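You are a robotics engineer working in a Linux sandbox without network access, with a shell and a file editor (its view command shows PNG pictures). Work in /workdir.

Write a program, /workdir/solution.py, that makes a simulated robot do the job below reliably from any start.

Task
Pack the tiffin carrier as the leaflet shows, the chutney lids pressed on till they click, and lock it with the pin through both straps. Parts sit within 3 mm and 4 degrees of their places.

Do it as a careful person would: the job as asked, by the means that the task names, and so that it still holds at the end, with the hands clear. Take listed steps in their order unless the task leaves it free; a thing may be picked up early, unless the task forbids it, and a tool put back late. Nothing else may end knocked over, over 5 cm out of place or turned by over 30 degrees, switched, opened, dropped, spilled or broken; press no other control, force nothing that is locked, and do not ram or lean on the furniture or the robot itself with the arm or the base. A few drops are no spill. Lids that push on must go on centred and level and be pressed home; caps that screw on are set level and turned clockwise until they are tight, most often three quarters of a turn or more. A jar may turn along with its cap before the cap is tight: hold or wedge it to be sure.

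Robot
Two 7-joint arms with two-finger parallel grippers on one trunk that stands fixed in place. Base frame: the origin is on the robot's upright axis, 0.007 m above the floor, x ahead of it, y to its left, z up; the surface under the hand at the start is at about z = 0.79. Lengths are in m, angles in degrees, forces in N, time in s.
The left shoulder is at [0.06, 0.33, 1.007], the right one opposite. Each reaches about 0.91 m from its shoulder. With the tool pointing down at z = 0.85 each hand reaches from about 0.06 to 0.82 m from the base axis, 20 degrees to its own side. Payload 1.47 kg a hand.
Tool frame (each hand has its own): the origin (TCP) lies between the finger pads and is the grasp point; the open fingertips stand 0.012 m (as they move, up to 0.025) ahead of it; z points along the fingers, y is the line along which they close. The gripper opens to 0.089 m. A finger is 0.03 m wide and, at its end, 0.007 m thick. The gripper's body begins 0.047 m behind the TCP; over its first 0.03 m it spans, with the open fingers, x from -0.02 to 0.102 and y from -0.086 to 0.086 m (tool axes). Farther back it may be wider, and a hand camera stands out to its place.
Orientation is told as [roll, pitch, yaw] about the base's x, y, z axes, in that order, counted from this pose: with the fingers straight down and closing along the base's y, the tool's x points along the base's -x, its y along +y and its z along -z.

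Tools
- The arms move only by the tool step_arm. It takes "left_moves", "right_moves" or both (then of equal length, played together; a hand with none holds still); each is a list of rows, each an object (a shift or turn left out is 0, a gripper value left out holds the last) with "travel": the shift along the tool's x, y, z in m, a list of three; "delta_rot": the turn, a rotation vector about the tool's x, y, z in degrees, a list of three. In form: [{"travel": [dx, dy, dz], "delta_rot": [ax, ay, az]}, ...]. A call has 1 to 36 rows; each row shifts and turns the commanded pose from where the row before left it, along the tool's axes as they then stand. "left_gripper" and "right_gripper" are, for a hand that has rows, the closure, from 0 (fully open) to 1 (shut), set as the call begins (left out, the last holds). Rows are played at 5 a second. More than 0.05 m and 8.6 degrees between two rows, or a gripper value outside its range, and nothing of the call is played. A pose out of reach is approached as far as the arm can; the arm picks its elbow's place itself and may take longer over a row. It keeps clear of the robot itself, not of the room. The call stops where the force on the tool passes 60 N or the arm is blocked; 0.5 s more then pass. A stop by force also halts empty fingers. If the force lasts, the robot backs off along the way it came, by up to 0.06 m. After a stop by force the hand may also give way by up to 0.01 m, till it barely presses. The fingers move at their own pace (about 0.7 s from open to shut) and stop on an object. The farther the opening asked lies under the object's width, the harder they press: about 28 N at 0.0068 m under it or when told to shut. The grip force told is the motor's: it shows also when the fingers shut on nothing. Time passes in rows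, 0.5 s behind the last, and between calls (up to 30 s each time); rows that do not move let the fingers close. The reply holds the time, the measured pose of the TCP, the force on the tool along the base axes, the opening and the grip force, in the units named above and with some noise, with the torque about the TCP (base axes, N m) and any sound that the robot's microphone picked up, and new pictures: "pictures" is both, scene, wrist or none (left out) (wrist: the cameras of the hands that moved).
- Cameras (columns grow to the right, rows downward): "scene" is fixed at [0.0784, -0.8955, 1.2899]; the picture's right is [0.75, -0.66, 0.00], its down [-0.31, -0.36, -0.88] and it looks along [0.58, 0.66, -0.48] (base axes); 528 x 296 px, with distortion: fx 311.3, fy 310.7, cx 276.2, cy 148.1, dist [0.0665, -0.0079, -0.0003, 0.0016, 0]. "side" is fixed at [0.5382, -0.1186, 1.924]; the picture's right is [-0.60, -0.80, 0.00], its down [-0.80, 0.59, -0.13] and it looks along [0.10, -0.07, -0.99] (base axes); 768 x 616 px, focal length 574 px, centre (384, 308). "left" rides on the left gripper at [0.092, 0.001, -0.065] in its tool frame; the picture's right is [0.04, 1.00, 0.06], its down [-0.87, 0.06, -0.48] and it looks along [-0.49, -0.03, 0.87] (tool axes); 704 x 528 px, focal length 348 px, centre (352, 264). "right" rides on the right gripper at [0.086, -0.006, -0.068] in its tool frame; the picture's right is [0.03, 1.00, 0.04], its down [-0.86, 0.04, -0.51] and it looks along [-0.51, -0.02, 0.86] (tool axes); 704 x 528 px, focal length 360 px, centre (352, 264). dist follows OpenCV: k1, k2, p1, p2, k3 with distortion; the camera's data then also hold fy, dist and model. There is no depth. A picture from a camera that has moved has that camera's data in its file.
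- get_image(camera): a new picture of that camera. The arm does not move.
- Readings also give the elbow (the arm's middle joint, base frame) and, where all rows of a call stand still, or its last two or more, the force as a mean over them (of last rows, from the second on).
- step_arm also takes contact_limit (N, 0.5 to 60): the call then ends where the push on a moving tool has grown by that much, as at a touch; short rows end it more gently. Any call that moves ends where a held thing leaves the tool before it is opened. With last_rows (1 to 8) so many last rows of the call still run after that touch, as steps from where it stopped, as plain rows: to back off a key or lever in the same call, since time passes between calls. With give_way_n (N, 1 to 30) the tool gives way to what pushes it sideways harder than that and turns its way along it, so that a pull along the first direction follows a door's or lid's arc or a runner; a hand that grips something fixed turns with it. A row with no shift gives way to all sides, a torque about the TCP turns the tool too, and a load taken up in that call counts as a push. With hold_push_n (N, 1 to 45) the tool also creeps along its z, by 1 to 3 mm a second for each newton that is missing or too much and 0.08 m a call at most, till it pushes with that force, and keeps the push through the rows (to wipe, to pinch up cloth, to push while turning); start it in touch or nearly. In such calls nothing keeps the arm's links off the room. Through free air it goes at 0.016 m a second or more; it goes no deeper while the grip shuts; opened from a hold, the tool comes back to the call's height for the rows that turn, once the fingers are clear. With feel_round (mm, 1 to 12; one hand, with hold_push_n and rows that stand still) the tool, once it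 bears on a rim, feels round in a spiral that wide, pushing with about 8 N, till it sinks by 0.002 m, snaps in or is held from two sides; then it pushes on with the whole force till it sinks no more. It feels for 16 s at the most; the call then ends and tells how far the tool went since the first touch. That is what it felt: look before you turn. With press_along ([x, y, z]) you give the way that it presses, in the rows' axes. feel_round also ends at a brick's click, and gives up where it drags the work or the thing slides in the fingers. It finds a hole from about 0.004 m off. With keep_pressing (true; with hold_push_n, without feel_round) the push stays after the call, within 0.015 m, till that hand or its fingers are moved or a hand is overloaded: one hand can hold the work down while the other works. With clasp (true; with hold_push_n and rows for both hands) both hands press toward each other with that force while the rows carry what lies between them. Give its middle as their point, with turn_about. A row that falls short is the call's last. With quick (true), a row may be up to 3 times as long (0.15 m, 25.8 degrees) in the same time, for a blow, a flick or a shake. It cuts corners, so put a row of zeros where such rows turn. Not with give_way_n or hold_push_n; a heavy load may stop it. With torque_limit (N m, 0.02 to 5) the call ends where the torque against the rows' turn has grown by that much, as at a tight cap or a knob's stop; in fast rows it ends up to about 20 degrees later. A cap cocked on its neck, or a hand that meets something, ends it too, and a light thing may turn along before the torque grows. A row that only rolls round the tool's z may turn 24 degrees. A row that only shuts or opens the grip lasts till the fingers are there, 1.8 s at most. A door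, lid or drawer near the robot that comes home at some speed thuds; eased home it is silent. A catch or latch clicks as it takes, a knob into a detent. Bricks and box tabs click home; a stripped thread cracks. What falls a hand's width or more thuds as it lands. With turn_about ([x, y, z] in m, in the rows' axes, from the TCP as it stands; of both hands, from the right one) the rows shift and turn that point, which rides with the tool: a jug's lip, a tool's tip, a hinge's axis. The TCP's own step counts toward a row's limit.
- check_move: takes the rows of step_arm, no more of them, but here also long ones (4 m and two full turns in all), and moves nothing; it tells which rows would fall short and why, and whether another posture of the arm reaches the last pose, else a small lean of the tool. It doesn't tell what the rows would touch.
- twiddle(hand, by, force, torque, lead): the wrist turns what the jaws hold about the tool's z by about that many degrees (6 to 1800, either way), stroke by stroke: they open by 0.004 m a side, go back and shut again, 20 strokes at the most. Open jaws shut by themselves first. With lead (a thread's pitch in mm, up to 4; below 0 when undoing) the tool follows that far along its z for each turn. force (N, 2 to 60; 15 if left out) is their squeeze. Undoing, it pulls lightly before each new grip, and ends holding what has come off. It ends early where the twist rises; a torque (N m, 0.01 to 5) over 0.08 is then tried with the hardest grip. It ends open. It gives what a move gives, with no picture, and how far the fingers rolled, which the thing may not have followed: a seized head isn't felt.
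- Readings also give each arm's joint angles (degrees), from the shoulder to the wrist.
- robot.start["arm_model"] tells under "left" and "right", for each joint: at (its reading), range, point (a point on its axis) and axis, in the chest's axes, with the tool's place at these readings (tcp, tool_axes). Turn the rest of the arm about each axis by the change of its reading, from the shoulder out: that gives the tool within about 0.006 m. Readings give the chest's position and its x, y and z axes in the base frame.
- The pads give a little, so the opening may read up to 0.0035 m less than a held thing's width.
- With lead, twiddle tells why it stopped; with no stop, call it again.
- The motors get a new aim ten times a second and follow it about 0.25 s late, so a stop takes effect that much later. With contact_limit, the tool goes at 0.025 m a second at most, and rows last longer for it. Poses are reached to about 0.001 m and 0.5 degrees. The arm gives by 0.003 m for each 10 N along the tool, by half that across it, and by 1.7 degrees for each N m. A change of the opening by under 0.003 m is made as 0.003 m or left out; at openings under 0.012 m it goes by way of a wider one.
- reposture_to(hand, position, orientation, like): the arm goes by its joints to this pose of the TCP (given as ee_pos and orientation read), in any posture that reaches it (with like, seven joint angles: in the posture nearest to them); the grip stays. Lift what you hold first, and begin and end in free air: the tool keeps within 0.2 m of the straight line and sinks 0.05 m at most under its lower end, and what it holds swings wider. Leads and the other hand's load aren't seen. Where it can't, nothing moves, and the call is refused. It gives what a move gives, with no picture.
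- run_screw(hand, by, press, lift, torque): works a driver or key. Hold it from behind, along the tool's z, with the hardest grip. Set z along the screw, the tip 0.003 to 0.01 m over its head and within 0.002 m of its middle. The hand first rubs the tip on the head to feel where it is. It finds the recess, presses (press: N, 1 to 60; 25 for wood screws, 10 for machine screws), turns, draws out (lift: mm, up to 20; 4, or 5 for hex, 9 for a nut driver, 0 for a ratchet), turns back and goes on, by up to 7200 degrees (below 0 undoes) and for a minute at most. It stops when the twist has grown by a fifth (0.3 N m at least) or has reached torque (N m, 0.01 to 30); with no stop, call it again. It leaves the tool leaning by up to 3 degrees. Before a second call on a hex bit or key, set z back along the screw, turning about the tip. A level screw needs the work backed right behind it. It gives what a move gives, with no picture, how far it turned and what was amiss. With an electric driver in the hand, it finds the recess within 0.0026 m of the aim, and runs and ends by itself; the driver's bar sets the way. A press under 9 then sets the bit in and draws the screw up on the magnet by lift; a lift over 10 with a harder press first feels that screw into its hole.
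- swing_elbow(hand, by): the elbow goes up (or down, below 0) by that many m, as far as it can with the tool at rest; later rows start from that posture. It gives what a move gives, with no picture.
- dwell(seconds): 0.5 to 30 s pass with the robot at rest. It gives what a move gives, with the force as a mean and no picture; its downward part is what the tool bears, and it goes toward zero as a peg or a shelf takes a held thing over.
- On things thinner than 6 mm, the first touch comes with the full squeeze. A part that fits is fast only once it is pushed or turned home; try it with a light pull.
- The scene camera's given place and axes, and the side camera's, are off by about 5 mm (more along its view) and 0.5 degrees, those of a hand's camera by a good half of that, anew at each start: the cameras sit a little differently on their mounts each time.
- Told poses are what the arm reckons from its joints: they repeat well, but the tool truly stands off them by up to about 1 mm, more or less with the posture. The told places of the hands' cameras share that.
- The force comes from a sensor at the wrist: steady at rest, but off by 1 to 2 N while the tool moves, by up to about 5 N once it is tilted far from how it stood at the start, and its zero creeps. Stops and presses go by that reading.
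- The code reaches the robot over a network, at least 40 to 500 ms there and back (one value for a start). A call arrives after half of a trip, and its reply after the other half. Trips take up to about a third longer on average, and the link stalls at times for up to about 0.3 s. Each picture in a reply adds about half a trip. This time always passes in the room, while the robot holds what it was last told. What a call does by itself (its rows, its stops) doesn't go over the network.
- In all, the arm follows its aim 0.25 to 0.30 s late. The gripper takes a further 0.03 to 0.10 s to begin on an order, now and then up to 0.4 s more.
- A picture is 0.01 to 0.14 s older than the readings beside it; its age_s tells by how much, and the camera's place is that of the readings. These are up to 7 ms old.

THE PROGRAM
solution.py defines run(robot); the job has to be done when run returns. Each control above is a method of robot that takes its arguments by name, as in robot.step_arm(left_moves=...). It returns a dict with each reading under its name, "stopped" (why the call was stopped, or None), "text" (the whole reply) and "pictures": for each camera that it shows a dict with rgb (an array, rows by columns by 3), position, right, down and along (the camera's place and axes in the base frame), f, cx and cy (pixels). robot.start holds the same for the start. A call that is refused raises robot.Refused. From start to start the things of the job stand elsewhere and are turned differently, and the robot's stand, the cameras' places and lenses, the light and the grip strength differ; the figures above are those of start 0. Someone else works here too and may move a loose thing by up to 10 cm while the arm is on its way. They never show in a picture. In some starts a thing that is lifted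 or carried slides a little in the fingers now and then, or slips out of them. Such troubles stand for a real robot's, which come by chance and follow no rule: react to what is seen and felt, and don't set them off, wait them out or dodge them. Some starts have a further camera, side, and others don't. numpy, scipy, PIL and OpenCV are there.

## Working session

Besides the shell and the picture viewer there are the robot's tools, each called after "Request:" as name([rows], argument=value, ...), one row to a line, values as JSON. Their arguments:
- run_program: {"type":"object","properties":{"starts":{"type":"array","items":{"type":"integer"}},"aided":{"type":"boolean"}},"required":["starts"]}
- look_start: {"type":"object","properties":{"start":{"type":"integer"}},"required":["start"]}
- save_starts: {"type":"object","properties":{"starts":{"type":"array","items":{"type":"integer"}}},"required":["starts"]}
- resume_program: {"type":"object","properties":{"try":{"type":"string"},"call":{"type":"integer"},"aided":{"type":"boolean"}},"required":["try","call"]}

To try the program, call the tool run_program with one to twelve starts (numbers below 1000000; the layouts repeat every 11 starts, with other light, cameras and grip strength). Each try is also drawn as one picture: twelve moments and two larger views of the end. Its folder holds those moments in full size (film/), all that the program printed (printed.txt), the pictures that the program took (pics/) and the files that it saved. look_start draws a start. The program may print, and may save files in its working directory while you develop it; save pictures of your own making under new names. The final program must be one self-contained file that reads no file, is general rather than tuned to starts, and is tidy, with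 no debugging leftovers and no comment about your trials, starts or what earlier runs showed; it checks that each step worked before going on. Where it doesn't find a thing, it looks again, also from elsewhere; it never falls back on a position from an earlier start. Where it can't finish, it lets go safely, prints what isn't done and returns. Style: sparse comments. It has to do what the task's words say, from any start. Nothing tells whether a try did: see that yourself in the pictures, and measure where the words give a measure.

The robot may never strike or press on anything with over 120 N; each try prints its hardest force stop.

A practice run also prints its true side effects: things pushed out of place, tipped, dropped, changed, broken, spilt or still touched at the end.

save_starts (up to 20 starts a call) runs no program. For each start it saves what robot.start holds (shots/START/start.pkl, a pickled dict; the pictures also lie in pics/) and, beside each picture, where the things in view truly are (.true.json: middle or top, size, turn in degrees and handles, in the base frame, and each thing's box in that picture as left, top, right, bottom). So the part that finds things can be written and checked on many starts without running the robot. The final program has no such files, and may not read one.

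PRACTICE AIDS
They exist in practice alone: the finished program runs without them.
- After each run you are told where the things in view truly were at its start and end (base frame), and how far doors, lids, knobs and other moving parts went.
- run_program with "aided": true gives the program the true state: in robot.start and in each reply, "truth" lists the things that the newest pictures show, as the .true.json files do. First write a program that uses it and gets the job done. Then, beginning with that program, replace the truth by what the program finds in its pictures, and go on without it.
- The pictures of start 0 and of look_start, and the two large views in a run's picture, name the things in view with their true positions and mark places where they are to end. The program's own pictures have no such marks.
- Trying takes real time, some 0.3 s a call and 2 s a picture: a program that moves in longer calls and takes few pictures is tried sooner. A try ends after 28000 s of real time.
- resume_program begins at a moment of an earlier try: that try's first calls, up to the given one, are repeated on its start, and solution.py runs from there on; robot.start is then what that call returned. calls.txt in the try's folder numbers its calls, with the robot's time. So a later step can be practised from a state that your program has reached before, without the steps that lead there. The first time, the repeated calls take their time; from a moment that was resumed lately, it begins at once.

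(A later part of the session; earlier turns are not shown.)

View /workdir/shots/0/pics/000_side.png

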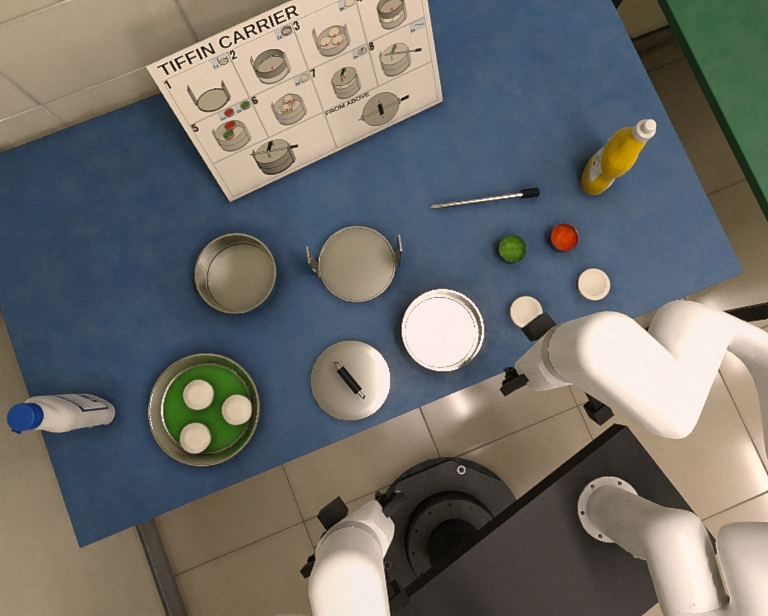

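```bash
cd /workdir; cat > /tmp/a.py <<'E'
import pickle, json, numpy as np, cv2
ims=[]
for i in range(20):
    s=pickle.load(open(f'shots/{i}/start.pkl','rb'))
    print('==',i,list(s['pictures']),s['left_ee_pos'],s['right_ee_pos'],s['left_orientation'],s['right_orientation'],s['chest position'])
    for c,p in s['pictures'].items(): print('   ',c,p['rgb'].shape,p['position'],p['along'],p['f'],p.get('dist'))
    seen={}
    for c in s['pictures']:
        for t in json.load(open(f'shots/{i}/pics/000_{c}.true.json'))['things']:
            seen[(t['name'],tuple(t['centre']))]=t
    if i<12:
      for t in seen.values(): print('  ',t['name'],t['centre'],t['size'],t['yaw'],t['tilt'],t['foot_top_z'])
E
python3 /tmp/a.py
```

```text
== 0 ['scene', 'right', 'left', 'side'] [0.3902, 0.0334, 1.0455] [0.423, -0.3262, 1.0678] [0.0, 0.0, 0.0] [0.0, 0.0, 0.0] [-0.0001, -0.0, 1.007]
    scene (296, 528, 3) [ 0.0784 -0.8955  1.2899] [ 0.5806  0.6608 -0.4757] 311.3 [ 0.0665 -0.0079 -0.0003  0.0016  0.    ]
    right (528, 704, 3) [ 0.3373 -0.332   1.1369] [ 0.5066 -0.0191 -0.862 ] 359.5 None
    left (528, 704, 3) [0.2992 0.0353 1.1105] [ 0.4843 -0.0331 -0.8743] 348.5 None
    side (616, 768, 3) [ 0.5382 -0.1186  1.924 ] [ 0.1006 -0.0749 -0.9921] 573.6 None
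   tiffin frame [0.745, -0.217, 0.861] [0.166, 0.153, 0.143] -119.0 0 [0.79, 0.933]
   tiffin tin [0.858, -0.017, 0.819] [0.153, 0.153, 0.058] 169.0 0 [0.79, 0.848]
   tiffin tin [0.539, -0.267, 0.819] [0.153, 0.153, 0.058] 173.0 0 [0.79, 0.848]
   idli [0.719, 0.178, 0.807] [0.057, 0.057, 0.026] -27.0 0 [0.794, 0.82]
   idli [0.656, 0.229, 0.807] [0.057, 0.057, 0.026] 150.0 0 [0.794, 0.82]
   idli [0.652, 0.135, 0.807] [0.057, 0.057, 0.026] -97.0 0 [0.794, 0.82]
   mint chutney pot [0.585, -0.477, 0.805] [0.056, 0.056, 0.031] 160.0 0 [0.79, 0.821]
   tomato chutney pot [0.541, -0.573, 0.805] [0.056, 0.056, 0.031] -157.0 0 [0.79, 0.821]
   tiffin lid [0.568, -0.071, 0.82] [0.153, 0.153, 0.06] -87.0 0 [0.79, 0.849]
   locking pin [0.699, -0.501, 0.797] [0.221, 0.017, 0.017] -118.0 1 [0.785, 0.808]
   chutney pot lid [0.469, -0.426, 0.797] [0.065, 0.065, 0.014] 149.0 0 [0.79, 0.804]
   chutney pot lid [0.433, -0.568, 0.797] [0.065, 0.065, 0.014] 149.0 0 [0.79, 0.804]
   steel idli dish [0.69, 0.183, 0.802] [0.204, 0.201, 0.025] 175.0 0 [0.79, 0.815]
== 1 ['scene', 'right', 'left', 'side'] [0.3903, -0.0347, 1.0609] [0.4109, -0.4931, 0.9883] [-0.1, -0.1, 0.0] [0.2, -0.1, -0.3] [-0.0, -0.0, 1.007]
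    scene (296, 528, 3) [-0.1324 -0.6044  1.0831] [ 0.8791  0.3851 -0.281 ] 395.8 [ 0.0506 -0.03   -0.001  -0.0006  0.    ]
    right (528, 704, 3) [ 0.3206 -0.4888  1.0588] [ 0.5026  0.0078 -0.8645] 413.8 None
    left (528, 704, 3) [ 0.299  -0.0387  1.1258] [ 0.5209  0.0091 -0.8536] 372.5 None
    side (616, 768, 3) [0.7081 0.1721 1.7476] [-0.0747 -0.3319 -0.9403] 514.9 None
   tiffin frame [0.718, -0.253, 0.763] [0.127, 0.117, 0.11] -99.0 0 [0.708, 0.818]
   tiffin tin [0.583, -0.081, 0.73] [0.117, 0.117, 0.044] -175.0 0 [0.708, 0.752]
   tiffin tin [0.576, -0.277, 0.73] [0.117, 0.117, 0.044] -156.0 0 [0.708, 0.752]
   idli [0.753, 0.147, 0.721] [0.044, 0.044, 0.02] 19.0 0 [0.711, 0.731]
   idli [0.676, 0.145, 0.721] [0.044, 0.044, 0.02] -106.0 0 [0.711, 0.731]
   idli [0.704, 0.089, 0.721] [0.044, 0.044, 0.02] 9.0 0 [0.711, 0.731]
   mint chutney pot [0.56, -0.548, 0.72] [0.043, 0.043, 0.024] 138.0 0 [0.708, 0.732]
   tomato chutney pot [0.583, -0.438, 0.72] [0.043, 0.043, 0.024] 146.0 0 [0.708, 0.732]
   tiffin lid [0.762, -0.034, 0.731] [0.117, 0.117, 0.046] -87.0 0 [0.708, 0.754]
   locking pin [0.673, -0.476, 0.713] [0.17, 0.013, 0.013] -105.0 1 [0.705, 0.722]
   chutney pot lid [0.526, -0.411, 0.713] [0.05, 0.05, 0.011] 167.0 0 [0.708, 0.719]
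   chutney pot lid [0.494, -0.481, 0.713] [0.05, 0.05, 0.011] 163.0 0 [0.708, 0.719]
== 2 ['scene', 'right', 'left', 'side'] [0.4533, 0.2822, 1.001] [0.6041, -0.157, 0.9469] [-0.1, -0.1, 0.0] [0.0, -0.1, 0.0] [-0.0, 0.0001, 1.0069]
    scene (296, 528, 3) [ 0.306  -0.9984  1.1967] [ 0.2583  0.9062 -0.3347] 391.9 [ 0.1    -0.0193 -0.0005 -0.0004  0.    ]
    right (528, 704, 3) [ 0.5186 -0.1577  1.0149] [ 0.5532  0.0483 -0.8317] 341.6 None
    left (528, 704, 3) [0.3653 0.2802 1.0679] [ 0.5414 -0.0312 -0.8401] 418.3 None
    side (616, 768, 3) [0.4611 0.0346 1.7406] [ 0.166   0.1188 -0.9789] 701.7 None
   tiffin frame [0.733, 0.103, 0.753] [0.13, 0.12, 0.112] -94.0 0 [0.697, 0.809]
   tiffin tin [0.679, 0.257, 0.719] [0.12, 0.12, 0.045] -177.0 0 [0.696, 0.742]
   tiffin tin [0.591, 0.018, 0.719] [0.12, 0.12, 0.045] -178.0 0 [0.696, 0.742]
   idli [0.59, 0.466, 0.71] [0.044, 0.044, 0.02] 164.0 0 [0.7, 0.72]
   idli [0.522, 0.495, 0.71] [0.044, 0.044, 0.02] 107.0 0 [0.7, 0.72]
   idli [0.542, 0.437, 0.71] [0.044, 0.044, 0.02] 75.0 0 [0.7, 0.72]
   mint chutney pot [0.721, -0.067, 0.709] [0.044, 0.044, 0.024] -162.0 0 [0.696, 0.721]
   tomato chutney pot [0.704, -0.192, 0.709] [0.044, 0.044, 0.024] -152.0 0 [0.696, 0.721]
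   tiffin lid [0.55, 0.173, 0.72] [0.12, 0.12, 0.047] -38.0 0 [0.696, 0.743]
   locking pin [0.811, -0.101, 0.702] [0.173, 0.013, 0.013] -96.0 1 [0.693, 0.711]
   chutney pot lid [0.637, -0.116, 0.702] [0.051, 0.051, 0.011] 174.0 0 [0.697, 0.707]
   chutney pot lid [0.634, -0.214, 0.702] [0.051, 0.051, 0.011] -148.0 0 [0.697, 0.707]
   steel urad dal canister [0.682, -0.451, 0.765] [0.103, 0.103, 0.137] -56.0 0 [0.696, 0.833]
   steel idli dish [0.564, 0.47, 0.706] [0.16, 0.157, 0.02] 177.0 0 [0.696, 0.716]
   washing-up liquid [0.451, 0.629, 0.803] [0.074, 0.048, 0.214] -46.0 0 [0.696, 0.91]
== 3 ['scene', 'right', 'left', 'side'] [0.4575, 0.0691, 1.1248] [0.4093, -0.3265, 1.0634] [0.0, 0.0, 0.0] [0.2, 0.0, -0.4] [-0.0, 0.0, 1.007]
    scene (296, 528, 3) [ 0.3976 -0.9856  1.3153] [ 0.2746  0.8127 -0.5139] 313.3 [ 0.0725 -0.0264  0.0009  0.001   0.    ]
    right (528, 704, 3) [ 0.3264 -0.32    1.1291] [ 0.5757  0.0455 -0.8165] 415.5 None
    left (528, 704, 3) [0.362  0.0753 1.1941] [ 4.585e-01 -3.000e-04 -8.888e-01] 391.8 None
    side (616, 768, 3) [ 0.4704 -0.3358  1.8584] [ 0.1834  0.1464 -0.9721] 621.2 None
   tiffin frame [0.71, -0.216, 0.847] [0.154, 0.142, 0.133] -95.0 0 [0.78, 0.913]
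   tiffin tin [0.563, -0.045, 0.807] [0.142, 0.142, 0.054] 160.0 0 [0.78, 0.834]
   tiffin tin [0.75, -0.053, 0.807] [0.142, 0.142, 0.054] 155.0 0 [0.78, 0.834]
   idli [0.686, 0.21, 0.797] [0.053, 0.053, 0.024] 124.0 0 [0.785, 0.808]
   idli [0.625, 0.262, 0.797] [0.053, 0.053, 0.024] -81.0 0 [0.785, 0.808]
   idli [0.622, 0.19, 0.797] [0.053, 0.053, 0.024] 80.0 0 [0.785, 0.808]
   mint chutney pot [0.595, -0.439, 0.795] [0.052, 0.052, 0.029] 145.0 0 [0.78, 0.809]
   tomato chutney pot [0.551, -0.563, 0.795] [0.052, 0.052, 0.029] -160.0 0 [0.78, 0.809]
   tiffin lid [0.516, -0.23, 0.808] [0.142, 0.142, 0.055] -67.0 0 [0.78, 0.836]
   locking pin [0.708, -0.471, 0.787] [0.205, 0.016, 0.016] -145.0 1 [0.776, 0.797]
   chutney pot lid [0.484, -0.359, 0.787] [0.06, 0.06, 0.013] -161.0 0 [0.78, 0.793]
   chutney pot lid [0.463, -0.476, 0.787] [0.06, 0.06, 0.013] 139.0 0 [0.78, 0.793]
   steel idli dish [0.649, 0.211, 0.792] [0.189, 0.186, 0.023] 172.0 0 [0.78, 0.804]
== 4 ['scene', 'right', 'left', 'side'] [0.3891, 0.0426, 1.0624] [0.4633, -0.375, 1.0389] [-0.2, 0.0, 0.2] [0.0, -0.1, 0.0] [0.0001, -0.0, 1.0069]
    scene (296, 528, 3) [0.1928 0.5714 1.2084] [ 0.4991 -0.7515 -0.4314] 365.0 [ 0.0796 -0.0126  0.0004  0.0003  0.    ]
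    right (528, 704, 3) [ 0.3786 -0.3694  1.1067] [ 0.582   0.0203 -0.813 ] 392.7 None
    left (528, 704, 3) [0.2985 0.0376 1.1317] [ 0.458   0.0409 -0.888 ] 391.3 None
    side (616, 768, 3) [ 0.3071 -0.0053  1.7073] [ 0.3916 -0.1498 -0.9078] 663.4 None
   tiffin frame [0.753, -0.176, 0.769] [0.14, 0.129, 0.121] -128.0 0 [0.709, 0.829]
   tiffin tin [0.592, -0.011, 0.733] [0.129, 0.129, 0.049] 169.0 0 [0.709, 0.757]
   tiffin tin [0.575, -0.238, 0.733] [0.129, 0.129, 0.049] -175.0 0 [0.709, 0.757]
   idli [0.773, 0.207, 0.723] [0.048, 0.048, 0.022] 17.0 0 [0.712, 0.734]
   idli [0.684, 0.241, 0.723] [0.048, 0.048, 0.022] 97.0 0 [0.712, 0.734]
   idli [0.705, 0.183, 0.723] [0.048, 0.048, 0.022] -104.0 0 [0.712, 0.734]
   mint chutney pot [0.61, -0.404, 0.722] [0.047, 0.047, 0.026] 178.0 0 [0.709, 0.735]
   tomato chutney pot [0.627, -0.473, 0.722] [0.047, 0.047, 0.026] 167.0 0 [0.709, 0.735]
   tiffin lid [0.76, 0.014, 0.734] [0.129, 0.129, 0.05] -72.0 0 [0.709, 0.759]
   locking pin [0.725, -0.43, 0.714] [0.187, 0.014, 0.014] -58.0 1 [0.705, 0.724]
   chutney pot lid [0.477, -0.396, 0.714] [0.055, 0.055, 0.012] 169.0 0 [0.709, 0.72]
   chutney pot lid [0.527, -0.483, 0.714] [0.055, 0.055, 0.012] 166.0 0 [0.709, 0.72]
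   cream cleaner [0.485, -0.674, 0.813] [0.078, 0.045, 0.209] 62.0 0 [0.709, 0.917]
== 5 ['scene', 'right', 'left', 'side'] [0.4417, 0.1376, 0.9922] [0.5547, -0.3584, 1.0238] [-0.1, -0.1, 0.0] [0.0, -0.1, 0.0] [0.0, 0.0, 1.007]
    scene (296, 528, 3) [ 0.0038 -0.6253  1.0647] [ 0.7786  0.5571 -0.2888] 377.3 [ 0.0621  0.0093 -0.0001 -0.0002  0.    ]
    right (528, 704, 3) [ 0.4613 -0.3537  1.0935] [ 0.5493 -0.0283 -0.8351] 382.0 None
    left (528, 704, 3) [0.348  0.1391 1.061 ] [ 0.4735 -0.058  -0.8789] 365.9 None
    side (616, 768, 3) [0.5439 0.0691 1.7528] [ 0.1142 -0.1196 -0.9862] 584.8 None
   tiffin frame [0.741, -0.159, 0.762] [0.129, 0.119, 0.111] -117.0 0 [0.706, 0.817]
   tiffin tin [0.612, 0.008, 0.729] [0.119, 0.119, 0.045] 159.0 0 [0.706, 0.751]
   tiffin tin [0.604, -0.183, 0.729] [0.119, 0.119, 0.045] -160.0 0 [0.706, 0.751]
   idli [0.756, 0.255, 0.72] [0.044, 0.044, 0.02] 164.0 0 [0.71, 0.729]
   idli [0.69, 0.275, 0.72] [0.044, 0.044, 0.02] 163.0 0 [0.71, 0.729]
   idli [0.683, 0.215, 0.72] [0.044, 0.044, 0.02] 13.0 0 [0.71, 0.729]
   mint chutney pot [0.663, -0.266, 0.718] [0.043, 0.043, 0.024] -179.0 0 [0.706, 0.73]
   tomato chutney pot [0.637, -0.416, 0.718] [0.043, 0.043, 0.024] 178.0 0 [0.706, 0.73]
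   tiffin lid [0.82, 0.052, 0.729] [0.119, 0.119, 0.046] -102.0 0 [0.706, 0.752]
   locking pin [0.789, -0.339, 0.711] [0.172, 0.013, 0.013] -124.0 1 [0.703, 0.72]
   chutney pot lid [0.609, -0.311, 0.711] [0.05, 0.05, 0.011] 144.0 0 [0.706, 0.717]
   chutney pot lid [0.552, -0.423, 0.711] [0.05, 0.05, 0.011] 157.0 0 [0.706, 0.717]
   steel idli dish [0.711, 0.241, 0.716] [0.159, 0.156, 0.019] -179.0 0 [0.706, 0.725]
== 6 ['scene', 'right', 'left', 'side'] [0.4632, 0.0105, 1.0054] [0.4945, -0.3816, 0.9924] [0.0, -0.1, 0.0] [0.0, 0.1, 0.0] [-0.0001, -0.0001, 1.0069]
    scene (296, 528, 3) [-0.0543 -0.6498  1.1057] [ 0.7741  0.5125 -0.3715] 388.0 [ 0.0789 -0.0229  0.0009  0.0002  0.    ]
    right (528, 704, 3) [ 0.4054 -0.3865  1.0629] [ 0.4375  0.0596 -0.8973] 375.2 None
    left (528, 704, 3) [0.3702 0.0075 1.0747] [ 0.4437 -0.0687 -0.8936] 338.8 None
    side (616, 768, 3) [0.4761 0.1293 1.7218] [ 0.1028 -0.252  -0.9622] 534.8 None
   tiffin frame [0.755, -0.191, 0.753] [0.127, 0.117, 0.11] -112.0 0 [0.698, 0.808]
   tiffin tin [0.596, 0.001, 0.72] [0.117, 0.117, 0.044] 178.0 0 [0.698, 0.742]
   tiffin tin [0.57, -0.218, 0.72] [0.117, 0.117, 0.044] -179.0 0 [0.698, 0.742]
   idli [0.693, 0.196, 0.711] [0.044, 0.044, 0.02] 54.0 0 [0.701, 0.721]
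   idli [0.643, 0.234, 0.711] [0.044, 0.044, 0.02] 10.0 0 [0.701, 0.721]
   idli [0.612, 0.185, 0.711] [0.044, 0.044, 0.02] 51.0 0 [0.701, 0.721]
   mint chutney pot [0.592, -0.477, 0.71] [0.043, 0.043, 0.024] 156.0 0 [0.698, 0.722]
   tomato chutney pot [0.609, -0.349, 0.71] [0.043, 0.043, 0.024] -174.0 0 [0.698, 0.722]
   tiffin lid [0.758, 0.026, 0.721] [0.117, 0.117, 0.046] -88.0 0 [0.698, 0.744]
   locking pin [0.746, -0.346, 0.703] [0.17, 0.013, 0.013] -117.0 1 [0.695, 0.712]
   chutney pot lid [0.504, -0.377, 0.703] [0.05, 0.05, 0.011] 165.0 0 [0.698, 0.709]
   chutney pot lid [0.5, -0.483, 0.703] [0.05, 0.05, 0.011] 150.0 0 [0.698, 0.709]
   steel idli dish [0.652, 0.2, 0.707] [0.156, 0.154, 0.019] 160.0 0 [0.698, 0.717]
== 7 ['scene', 'right', 'left', 'side'] [0.3667, 0.1383, 1.0789] [0.4229, -0.1879, 1.0685] [0.0, 0.0, 0.0] [0.0, 0.0, 0.0] [0.0002, 0.0, 1.0069]
    scene (296, 528, 3) [-0.1142 -0.9627  1.2048] [ 0.6193  0.7414 -0.2584] 391.9 [ 0.0881 -0.0193 -0.0011  0.0008  0.    ]
    right (528, 704, 3) [ 0.3393 -0.1858  1.1338] [ 0.5406  0.0156 -0.8411] 404.6 None
    left (528, 704, 3) [0.2828 0.1399 1.1435] [ 0.5169 -0.012  -0.856 ] 388.3 None
    side (616, 768, 3) [0.4346 0.0638 1.8349] [ 2.627e-01 -9.000e-04 -9.649e-01] 660.2 None
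   tiffin frame [0.767, -0.07, 0.815] [0.136, 0.125, 0.117] -79.0 0 [0.757, 0.874]
   tiffin tin [0.74, 0.128, 0.78] [0.125, 0.125, 0.047] -171.0 0 [0.757, 0.804]
   tiffin tin [0.604, -0.125, 0.78] [0.125, 0.125, 0.047] -162.0 0 [0.757, 0.804]
   idli [0.683, 0.372, 0.771] [0.046, 0.046, 0.021] 49.0 0 [0.76, 0.781]
   idli [0.64, 0.415, 0.771] [0.046, 0.046, 0.021] -89.0 0 [0.76, 0.781]
   idli [0.62, 0.35, 0.771] [0.046, 0.046, 0.021] 86.0 0 [0.76, 0.781]
   mint chutney pot [0.647, -0.303, 0.769] [0.046, 0.046, 0.026] 175.0 0 [0.757, 0.782]
   tomato chutney pot [0.636, -0.237, 0.769] [0.046, 0.046, 0.026] -175.0 0 [0.757, 0.782]
   tiffin lid [0.559, 0.03, 0.781] [0.125, 0.125, 0.049] -95.0 0 [0.757, 0.805]
   locking pin [0.728, -0.267, 0.762] [0.181, 0.014, 0.014] -62.0 1 [0.753, 0.771]
   chutney pot lid [0.536, -0.251, 0.762] [0.053, 0.053, 0.011] -169.0 0 [0.757, 0.768]
   chutney pot lid [0.646, -0.368, 0.762] [0.053, 0.053, 0.011] 149.0 0 [0.757, 0.768]
== 8 ['scene', 'right', 'left', 'side'] [0.3743, 0.1154, 1.1029] [0.3862, -0.2543, 1.0993] [0.0, 0.0, 0.0] [0.0, 0.0, -0.1] [0.0, 0.0, 1.007]
    scene (296, 528, 3) [ 0.3748 -0.8246  1.3306] [ 0.3125  0.7963 -0.518 ] 314.4 [ 0.076  -0.0269 -0.0004 -0.0002  0.    ]
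    right (528, 704, 3) [ 0.3004 -0.2503  1.1656] [ 0.556  -0.0353 -0.8305] 375.4 None
    left (528, 704, 3) [0.2844 0.1125 1.1723] [ 0.4503  0.0318 -0.8923] 381.1 None
    side (616, 768, 3) [0.4543 0.0517 1.9241] [ 0.1575 -0.0451 -0.9865] 644.8 None
   tiffin frame [0.778, -0.014, 0.864] [0.157, 0.145, 0.135] -102.0 0 [0.796, 0.931]
   tiffin tin [0.574, 0.039, 0.823] [0.145, 0.145, 0.055] 174.0 0 [0.796, 0.851]
   tiffin tin [0.593, -0.124, 0.823] [0.145, 0.145, 0.055] -160.0 0 [0.796, 0.851]
   idli [0.617, 0.376, 0.812] [0.054, 0.054, 0.024] 39.0 0 [0.8, 0.824]
   idli [0.556, 0.449, 0.812] [0.054, 0.054, 0.024] -40.0 0 [0.8, 0.824]
   idli [0.541, 0.373, 0.812] [0.054, 0.054, 0.024] 152.0 0 [0.8, 0.824]
   mint chutney pot [0.649, -0.372, 0.811] [0.053, 0.053, 0.03] -175.0 0 [0.796, 0.826]
   tomato chutney pot [0.659, -0.26, 0.811] [0.053, 0.053, 0.03] -178.0 0 [0.796, 0.826]
   tiffin lid [0.736, 0.177, 0.824] [0.145, 0.145, 0.056] -56.0 0 [0.796, 0.852]
   locking pin [0.775, -0.273, 0.802] [0.21, 0.016, 0.016] -126.0 1 [0.792, 0.813]
   chutney pot lid [0.541, -0.259, 0.803] [0.061, 0.061, 0.013] 164.0 0 [0.796, 0.809]
   chutney pot lid [0.554, -0.4, 0.803] [0.061, 0.061, 0.013] -164.0 0 [0.796, 0.809]
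== 9 ['scene', 'right', 'left', 'side'] [0.4583, 0.0675, 0.9761] [0.4505, -0.4243, 0.9828] [-0.1, 0.0, 0.4] [0.0, 0.2, 0.1] [-0.0001, 0.0, 1.0071]
    scene (296, 528, 3) [-0.2962 -0.9236  1.2128] [ 0.7606  0.5657 -0.3185] 411.8 [ 0.0853 -0.0282 -0.0002  0.001   0.    ]
    right (528, 704, 3) [ 0.3671 -0.4236  1.0493] [ 0.4531  0.0321 -0.8909] 384.2 None
    left (528, 704, 3) [0.3654 0.0668 1.0457] [ 0.4524 -0.0016 -0.8919] 345.7 None
    side (616, 768, 3) [ 0.6822 -0.2983  1.8046] [-0.0211  0.1562 -0.9875] 564.7 None
   tiffin frame [0.751, -0.21, 0.774] [0.14, 0.129, 0.121] -88.0 0 [0.714, 0.834]
   tiffin tin [0.573, -0.045, 0.738] [0.129, 0.129, 0.049] 165.0 0 [0.714, 0.762]
   tiffin tin [0.555, -0.228, 0.738] [0.129, 0.129, 0.049] 153.0 0 [0.714, 0.762]
   idli [0.795, 0.188, 0.728] [0.048, 0.048, 0.021] -155.0 0 [0.718, 0.739]
   idli [0.735, 0.226, 0.728] [0.048, 0.048, 0.021] 47.0 0 [0.718, 0.739]
   idli [0.737, 0.135, 0.728] [0.048, 0.048, 0.021] -96.0 0 [0.718, 0.739]
   mint chutney pot [0.576, -0.515, 0.727] [0.047, 0.047, 0.026] 178.0 0 [0.714, 0.74]
   tomato chutney pot [0.493, -0.339, 0.727] [0.047, 0.047, 0.026] 149.0 0 [0.714, 0.74]
   tiffin lid [0.774, -0.037, 0.739] [0.129, 0.129, 0.05] -84.0 0 [0.714, 0.764]
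   locking pin [0.713, -0.412, 0.719] [0.187, 0.014, 0.014] -101.0 1 [0.71, 0.729]
   chutney pot lid [0.593, -0.394, 0.72] [0.055, 0.055, 0.012] -149.0 0 [0.714, 0.725]
   chutney pot lid [0.495, -0.47, 0.72] [0.055, 0.055, 0.012] 129.0 0 [0.714, 0.725]
   steel tumbler [0.588, 0.165, 0.761] [0.069, 0.067, 0.094] -79.0 0 [0.714, 0.808]
   washing-up liquid [0.413, -0.685, 0.821] [0.075, 0.048, 0.216] -56.0 0 [0.714, 0.929]
   steel idli dish [0.75, 0.176, 0.724] [0.172, 0.169, 0.021] 170.0 0 [0.714, 0.735]
== 10 ['scene', 'right', 'left', 'side'] [0.456, 0.0821, 0.9868] [0.5019, -0.4174, 0.9601] [0.0, 0.0, 0.1] [0.0, -0.1, 0.0] [0.0, -0.0, 1.007]
    scene (296, 528, 3) [ 0.0938 -1.1775  1.203 ] [ 0.4335  0.8349 -0.3393] 403.7 [ 0.0414 -0.0155 -0.0001 -0.0017  0.    ]
    right (528, 704, 3) [ 0.4102 -0.4218  1.0302] [ 0.5188  0.0137 -0.8547] 420.4 None
    left (528, 704, 3) [0.3677 0.0834 1.0494] [ 0.5754  0.0134 -0.8177] 391.7 None
    side (616, 768, 3) [0.4457 0.028  1.7469] [ 0.1893 -0.1038 -0.9764] 678.5 None
   tiffin frame [0.734, -0.198, 0.753] [0.145, 0.134, 0.125] -102.0 0 [0.691, 0.816]
   tiffin tin [0.578, -0.077, 0.716] [0.134, 0.134, 0.051] 156.0 0 [0.691, 0.741]
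   tiffin tin [0.571, -0.25, 0.716] [0.134, 0.134, 0.051] -173.0 0 [0.691, 0.741]
   idli [0.716, 0.253, 0.706] [0.05, 0.05, 0.022] -74.0 0 [0.695, 0.717]
   idli [0.656, 0.265, 0.706] [0.05, 0.05, 0.022] -41.0 0 [0.695, 0.717]
   idli [0.64, 0.199, 0.706] [0.05, 0.05, 0.022] -3.0 0 [0.695, 0.717]
   mint chutney pot [0.641, -0.371, 0.704] [0.049, 0.049, 0.027] 148.0 0 [0.691, 0.718]
   tomato chutney pot [0.616, -0.472, 0.704] [0.049, 0.049, 0.027] 158.0 0 [0.691, 0.718]
   tiffin lid [0.746, -0.004, 0.717] [0.134, 0.134, 0.052] -60.0 0 [0.691, 0.743]
   locking pin [0.727, -0.406, 0.697] [0.193, 0.015, 0.015] -73.0 1 [0.687, 0.706]
   chutney pot lid [0.514, -0.345, 0.697] [0.057, 0.057, 0.012] 151.0 0 [0.691, 0.703]
   chutney pot lid [0.494, -0.445, 0.697] [0.057, 0.057, 0.012] 150.0 0 [0.691, 0.703]
   steel idli dish [0.677, 0.226, 0.702] [0.178, 0.175, 0.022] 179.0 0 [0.691, 0.713]
== 11 ['scene', 'right', 'left', 'side'] [0.3875, 0.0545, 1.0853] [0.403, -0.3145, 1.0431] [0.0, 0.0, 0.0] [0.0, 0.0, 0.0] [-0.0001, 0.0001, 1.007]
    scene (296, 528, 3) [0.2902 0.6686 1.1318] [ 0.3932 -0.8817 -0.2608] 386.0 [ 0.0886 -0.0145 -0.0014  0.0002  0.    ]
    right (528, 704, 3) [ 0.3169 -0.3116  1.1101] [ 0.5419 -0.0575 -0.8385] 390.1 None
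    left (528, 704, 3) [0.3035 0.059  1.1491] [ 0.5776 -0.0387 -0.8154] 409.1 None
    side (616, 768, 3) [0.5256 0.0606 1.8883] [ 0.1026 -0.2041 -0.9735] 541.6 None
   tiffin frame [0.745, -0.217, 0.861] [0.166, 0.153, 0.143] -119.0 0 [0.79, 0.933]
   tiffin tin [0.858, -0.017, 0.819] [0.153, 0.153, 0.058] 169.0 0 [0.79, 0.848]
   tiffin tin [0.539, -0.267, 0.819] [0.153, 0.153, 0.058] 173.0 0 [0.79, 0.848]
   idli [0.719, 0.178, 0.807] [0.057, 0.057, 0.026] -27.0 0 [0.794, 0.82]
   idli [0.656, 0.229, 0.807] [0.057, 0.057, 0.026] 150.0 0 [0.794, 0.82]
   idli [0.652, 0.135, 0.807] [0.057, 0.057, 0.026] -97.0 0 [0.794, 0.82]
   mint chutney pot [0.585, -0.477, 0.805] [0.056, 0.056, 0.031] 160.0 0 [0.79, 0.821]
   tomato chutney pot [0.541, -0.573, 0.805] [0.056, 0.056, 0.031] -157.0 0 [0.79, 0.821]
   tiffin lid [0.568, -0.071, 0.82] [0.153, 0.153, 0.06] -87.0 0 [0.79, 0.849]
   locking pin [0.699, -0.501, 0.797] [0.221, 0.017, 0.017] -118.0 1 [0.785, 0.808]
   chutney pot lid [0.469, -0.426, 0.797] [0.065, 0.065, 0.014] 149.0 0 [0.79, 0.804]
   chutney pot lid [0.433, -0.568, 0.797] [0.065, 0.065, 0.014] 149.0 0 [0.79, 0.804]
   steel idli dish [0.69, 0.183, 0.802] [0.204, 0.201, 0.025] 175.0 0 [0.79, 0.815]
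== 12 ['scene', 'right', 'left', 'side'] [0.5188, -0.0156, 0.9746] [0.4979, -0.4331, 0.9547] [0.1, 0.1, 0.0] [0.1, 0.1, 0.0] [0.0001, 0.0, 1.0069]
    scene (296, 528, 3) [-0.0997 -0.6242  1.1361] [ 0.8431  0.4088 -0.3492] 391.9 [ 0.0638 -0.0227  0.0001  0.0003  0.    ]
    right (528, 704, 3) [ 0.4085 -0.4297  1.0231] [ 0.5114  0.0102 -0.8593] 382.7 None
    left (528, 704, 3) [ 0.4269 -0.0107  1.0433] [ 0.5244  0.0663 -0.8489] 351.6 None
    side (616, 768, 3) [0.5403 0.2239 2.1047] [ 0.0389 -0.2728 -0.9613] 700.5 None
== 13 ['scene', 'right', 'left', 'side'] [0.448, 0.2892, 1.0453] [0.5035, -0.0939, 0.9935] [0.1, -0.1, -0.2] [0.0, -0.1, 0.0] [0.0001, -0.0001, 1.0071]
    scene (296, 528, 3) [ 0.0514 -0.9201  1.0657] [ 0.4734  0.8579 -0.1998] 403.7 [ 0.0455 -0.0108  0.      0.0009  0.    ]
    right (528, 704, 3) [ 0.4161 -0.0888  1.0599] [ 0.5745  0.0652 -0.816 ] 344.5 None
    left (528, 704, 3) [0.3639 0.2934 1.1111] [ 0.5781 -0.0497 -0.8144] 402.6 None
    side (616, 768, 3) [ 0.4957 -0.0541  1.7305] [ 0.1215  0.2037 -0.9715] 669.8 None
== 14 ['scene', 'right', 'left', 'side'] [0.3901, 0.0344, 1.0887] [0.4221, -0.3271, 1.0403] [0.0, 0.0, -0.1] [0.0, -0.1, 0.0] [0.0, -0.0, 1.0072]
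    scene (296, 528, 3) [ 0.2262 -0.9377  1.2376] [ 0.4877  0.7641 -0.4223] 334.0 [ 0.0791 -0.0263 -0.0016 -0.0005  0.    ]
    right (528, 704, 3) [ 0.3376 -0.3254  1.1077] [ 0.4721  0.0667 -0.879 ] 340.1 None
    left (528, 704, 3) [0.2964 0.0353 1.1556] [ 0.5325  0.0348 -0.8457] 429.6 None
    side (616, 768, 3) [ 0.5278 -0.3816  1.8597] [ 0.103   0.2072 -0.9729] 550.3 None
== 15 ['scene', 'right', 'left', 'side'] [0.5845, 0.0969, 0.9544] [0.4829, -0.3648, 1.0568] [0.0, 0.1, 0.1] [-0.3, 0.2, 0.1] [0.0001, -0.0001, 1.0072]
    scene (296, 528, 3) [ 0.4661 -0.9639  1.1524] [ 0.1981  0.8989 -0.3908] 359.7 [ 0.1    -0.0228  0.0001  0.0001  0.    ]
    right (528, 704, 3) [ 0.395  -0.3698  1.1248] [ 0.4942 -0.0278 -0.8689] 360.5 None
    left (528, 704, 3) [0.4943 0.0949 1.0218] [ 0.4459 -0.0368 -0.8943] 359.2 None
    side (616, 768, 3) [0.3356 0.2346 2.0349] [ 0.2441 -0.3156 -0.917 ] 846.2 None
== 16 ['scene', 'right', 'left', 'side'] [0.4592, 0.0572, 0.9846] [0.3988, -0.2342, 1.0544] [0.0, 0.1, 0.1] [0.0, -0.1, 0.1] [0.0, -0.0001, 1.0071]
    scene (296, 528, 3) [-0.2191 -0.7838  1.368 ] [ 0.7214  0.5222 -0.4548] 391.9 [ 0.0894 -0.0066 -0.0006  0.0002  0.    ]
    right (528, 704, 3) [ 0.3078 -0.2282  1.1248] [ 0.5476 -0.0507 -0.8352] 394.1 None
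    left (528, 704, 3) [0.3712 0.063  1.0524] [ 0.569  -0.0333 -0.8217] 353.1 None
    side (616, 768, 3) [ 0.4005 -0.2354  1.7166] [ 0.2966  0.1254 -0.9467] 787.3 None
== 17 ['scene', 'right', 'left', 'side'] [0.4624, 0.0192, 0.9838] [0.441, -0.4205, 1.0503] [0.0, 0.0, 0.0] [-0.1, 0.1, 0.1] [0.0, -0.0001, 1.0072]
    scene (296, 528, 3) [-0.0136 -0.7074  1.0892] [ 0.734   0.59   -0.3364] 369.6 [ 0.1    -0.0237  0.0015 -0.0005  0.    ]
    right (528, 704, 3) [ 0.3553 -0.4203  1.1191] [ 0.5153  0.057  -0.8551] 343.1 None
    left (528, 704, 3) [0.3707 0.0196 1.0499] [ 0.5806 -0.0655 -0.8116] 373.5 None
    side (616, 768, 3) [0.3774 0.0244 1.7225] [ 0.2506 -0.2142 -0.9441] 668.0 None
== 18 ['scene', 'right', 'left', 'side'] [0.4311, 0.1664, 1.042] [0.5251, -0.3181, 1.0346] [0.0, 0.1, -0.1] [-0.2, 0.0, 0.0] [-0.0001, 0.0001, 1.007]
    scene (296, 528, 3) [-0.1804 -0.9094  1.1762] [ 0.6691  0.7009 -0.2472] 391.9 [ 0.0893 -0.0232  0.0006  0.0018  0.    ]
    right (528, 704, 3) [ 0.4334 -0.3169  1.1008] [ 0.485   0.0474 -0.8732] 362.3 None
    left (528, 704, 3) [0.3376 0.1726 1.1104] [ 0.5349  0.0389 -0.844 ] 424.7 None
    side (616, 768, 3) [0.4148 0.0722 1.8347] [ 0.2737 -0.0121 -0.9617] 672.8 None
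== 19 ['scene', 'right', 'left', 'side'] [0.3787, 0.0992, 1.1423] [0.3534, -0.1702, 1.123] [0.0, 0.0, 0.0] [0.0, 0.0, -0.2] [-0.0001, -0.0, 1.007]
    scene (296, 528, 3) [ 0.1879 -0.7489  1.3103] [ 0.4364  0.7568 -0.4867] 320.3 [ 0.0599 -0.0168  0.001   0.0004  0.    ]
    right (528, 704, 3) [ 0.2644 -0.1736  1.192 ] [ 0.4858  0.     -0.8741] 382.4 None
    left (528, 704, 3) [0.2943 0.1015 1.2094] [ 0.5263 -0.0017 -0.8503] 343.2 None
    side (616, 768, 3) [0.4859 0.3761 1.8626] [ 0.1375 -0.3126 -0.9399] 521.4 None
```

```bash
cd /workdir; mkdir -p v; cat > /tmp/a.py <<'E'
import pickle, json, numpy as np, cv2
for k,rng in enumerate([range(1,5),range(5,9),range(9,13)]):
    ims=[]
    for i in rng:
        im=cv2.imread(f'shots/{i}/pics/000_side.png'); cv2.putText(im,str(i),(10,30),0,1,(0,0,255),2); ims.append(im)
    cv2.imwrite(f'v/sides{k}.png',np.vstack([np.hstack(ims[:2]),np.hstack(ims[2:])]))
E
python3 /tmp/a.py
```

```text
(no output)
```

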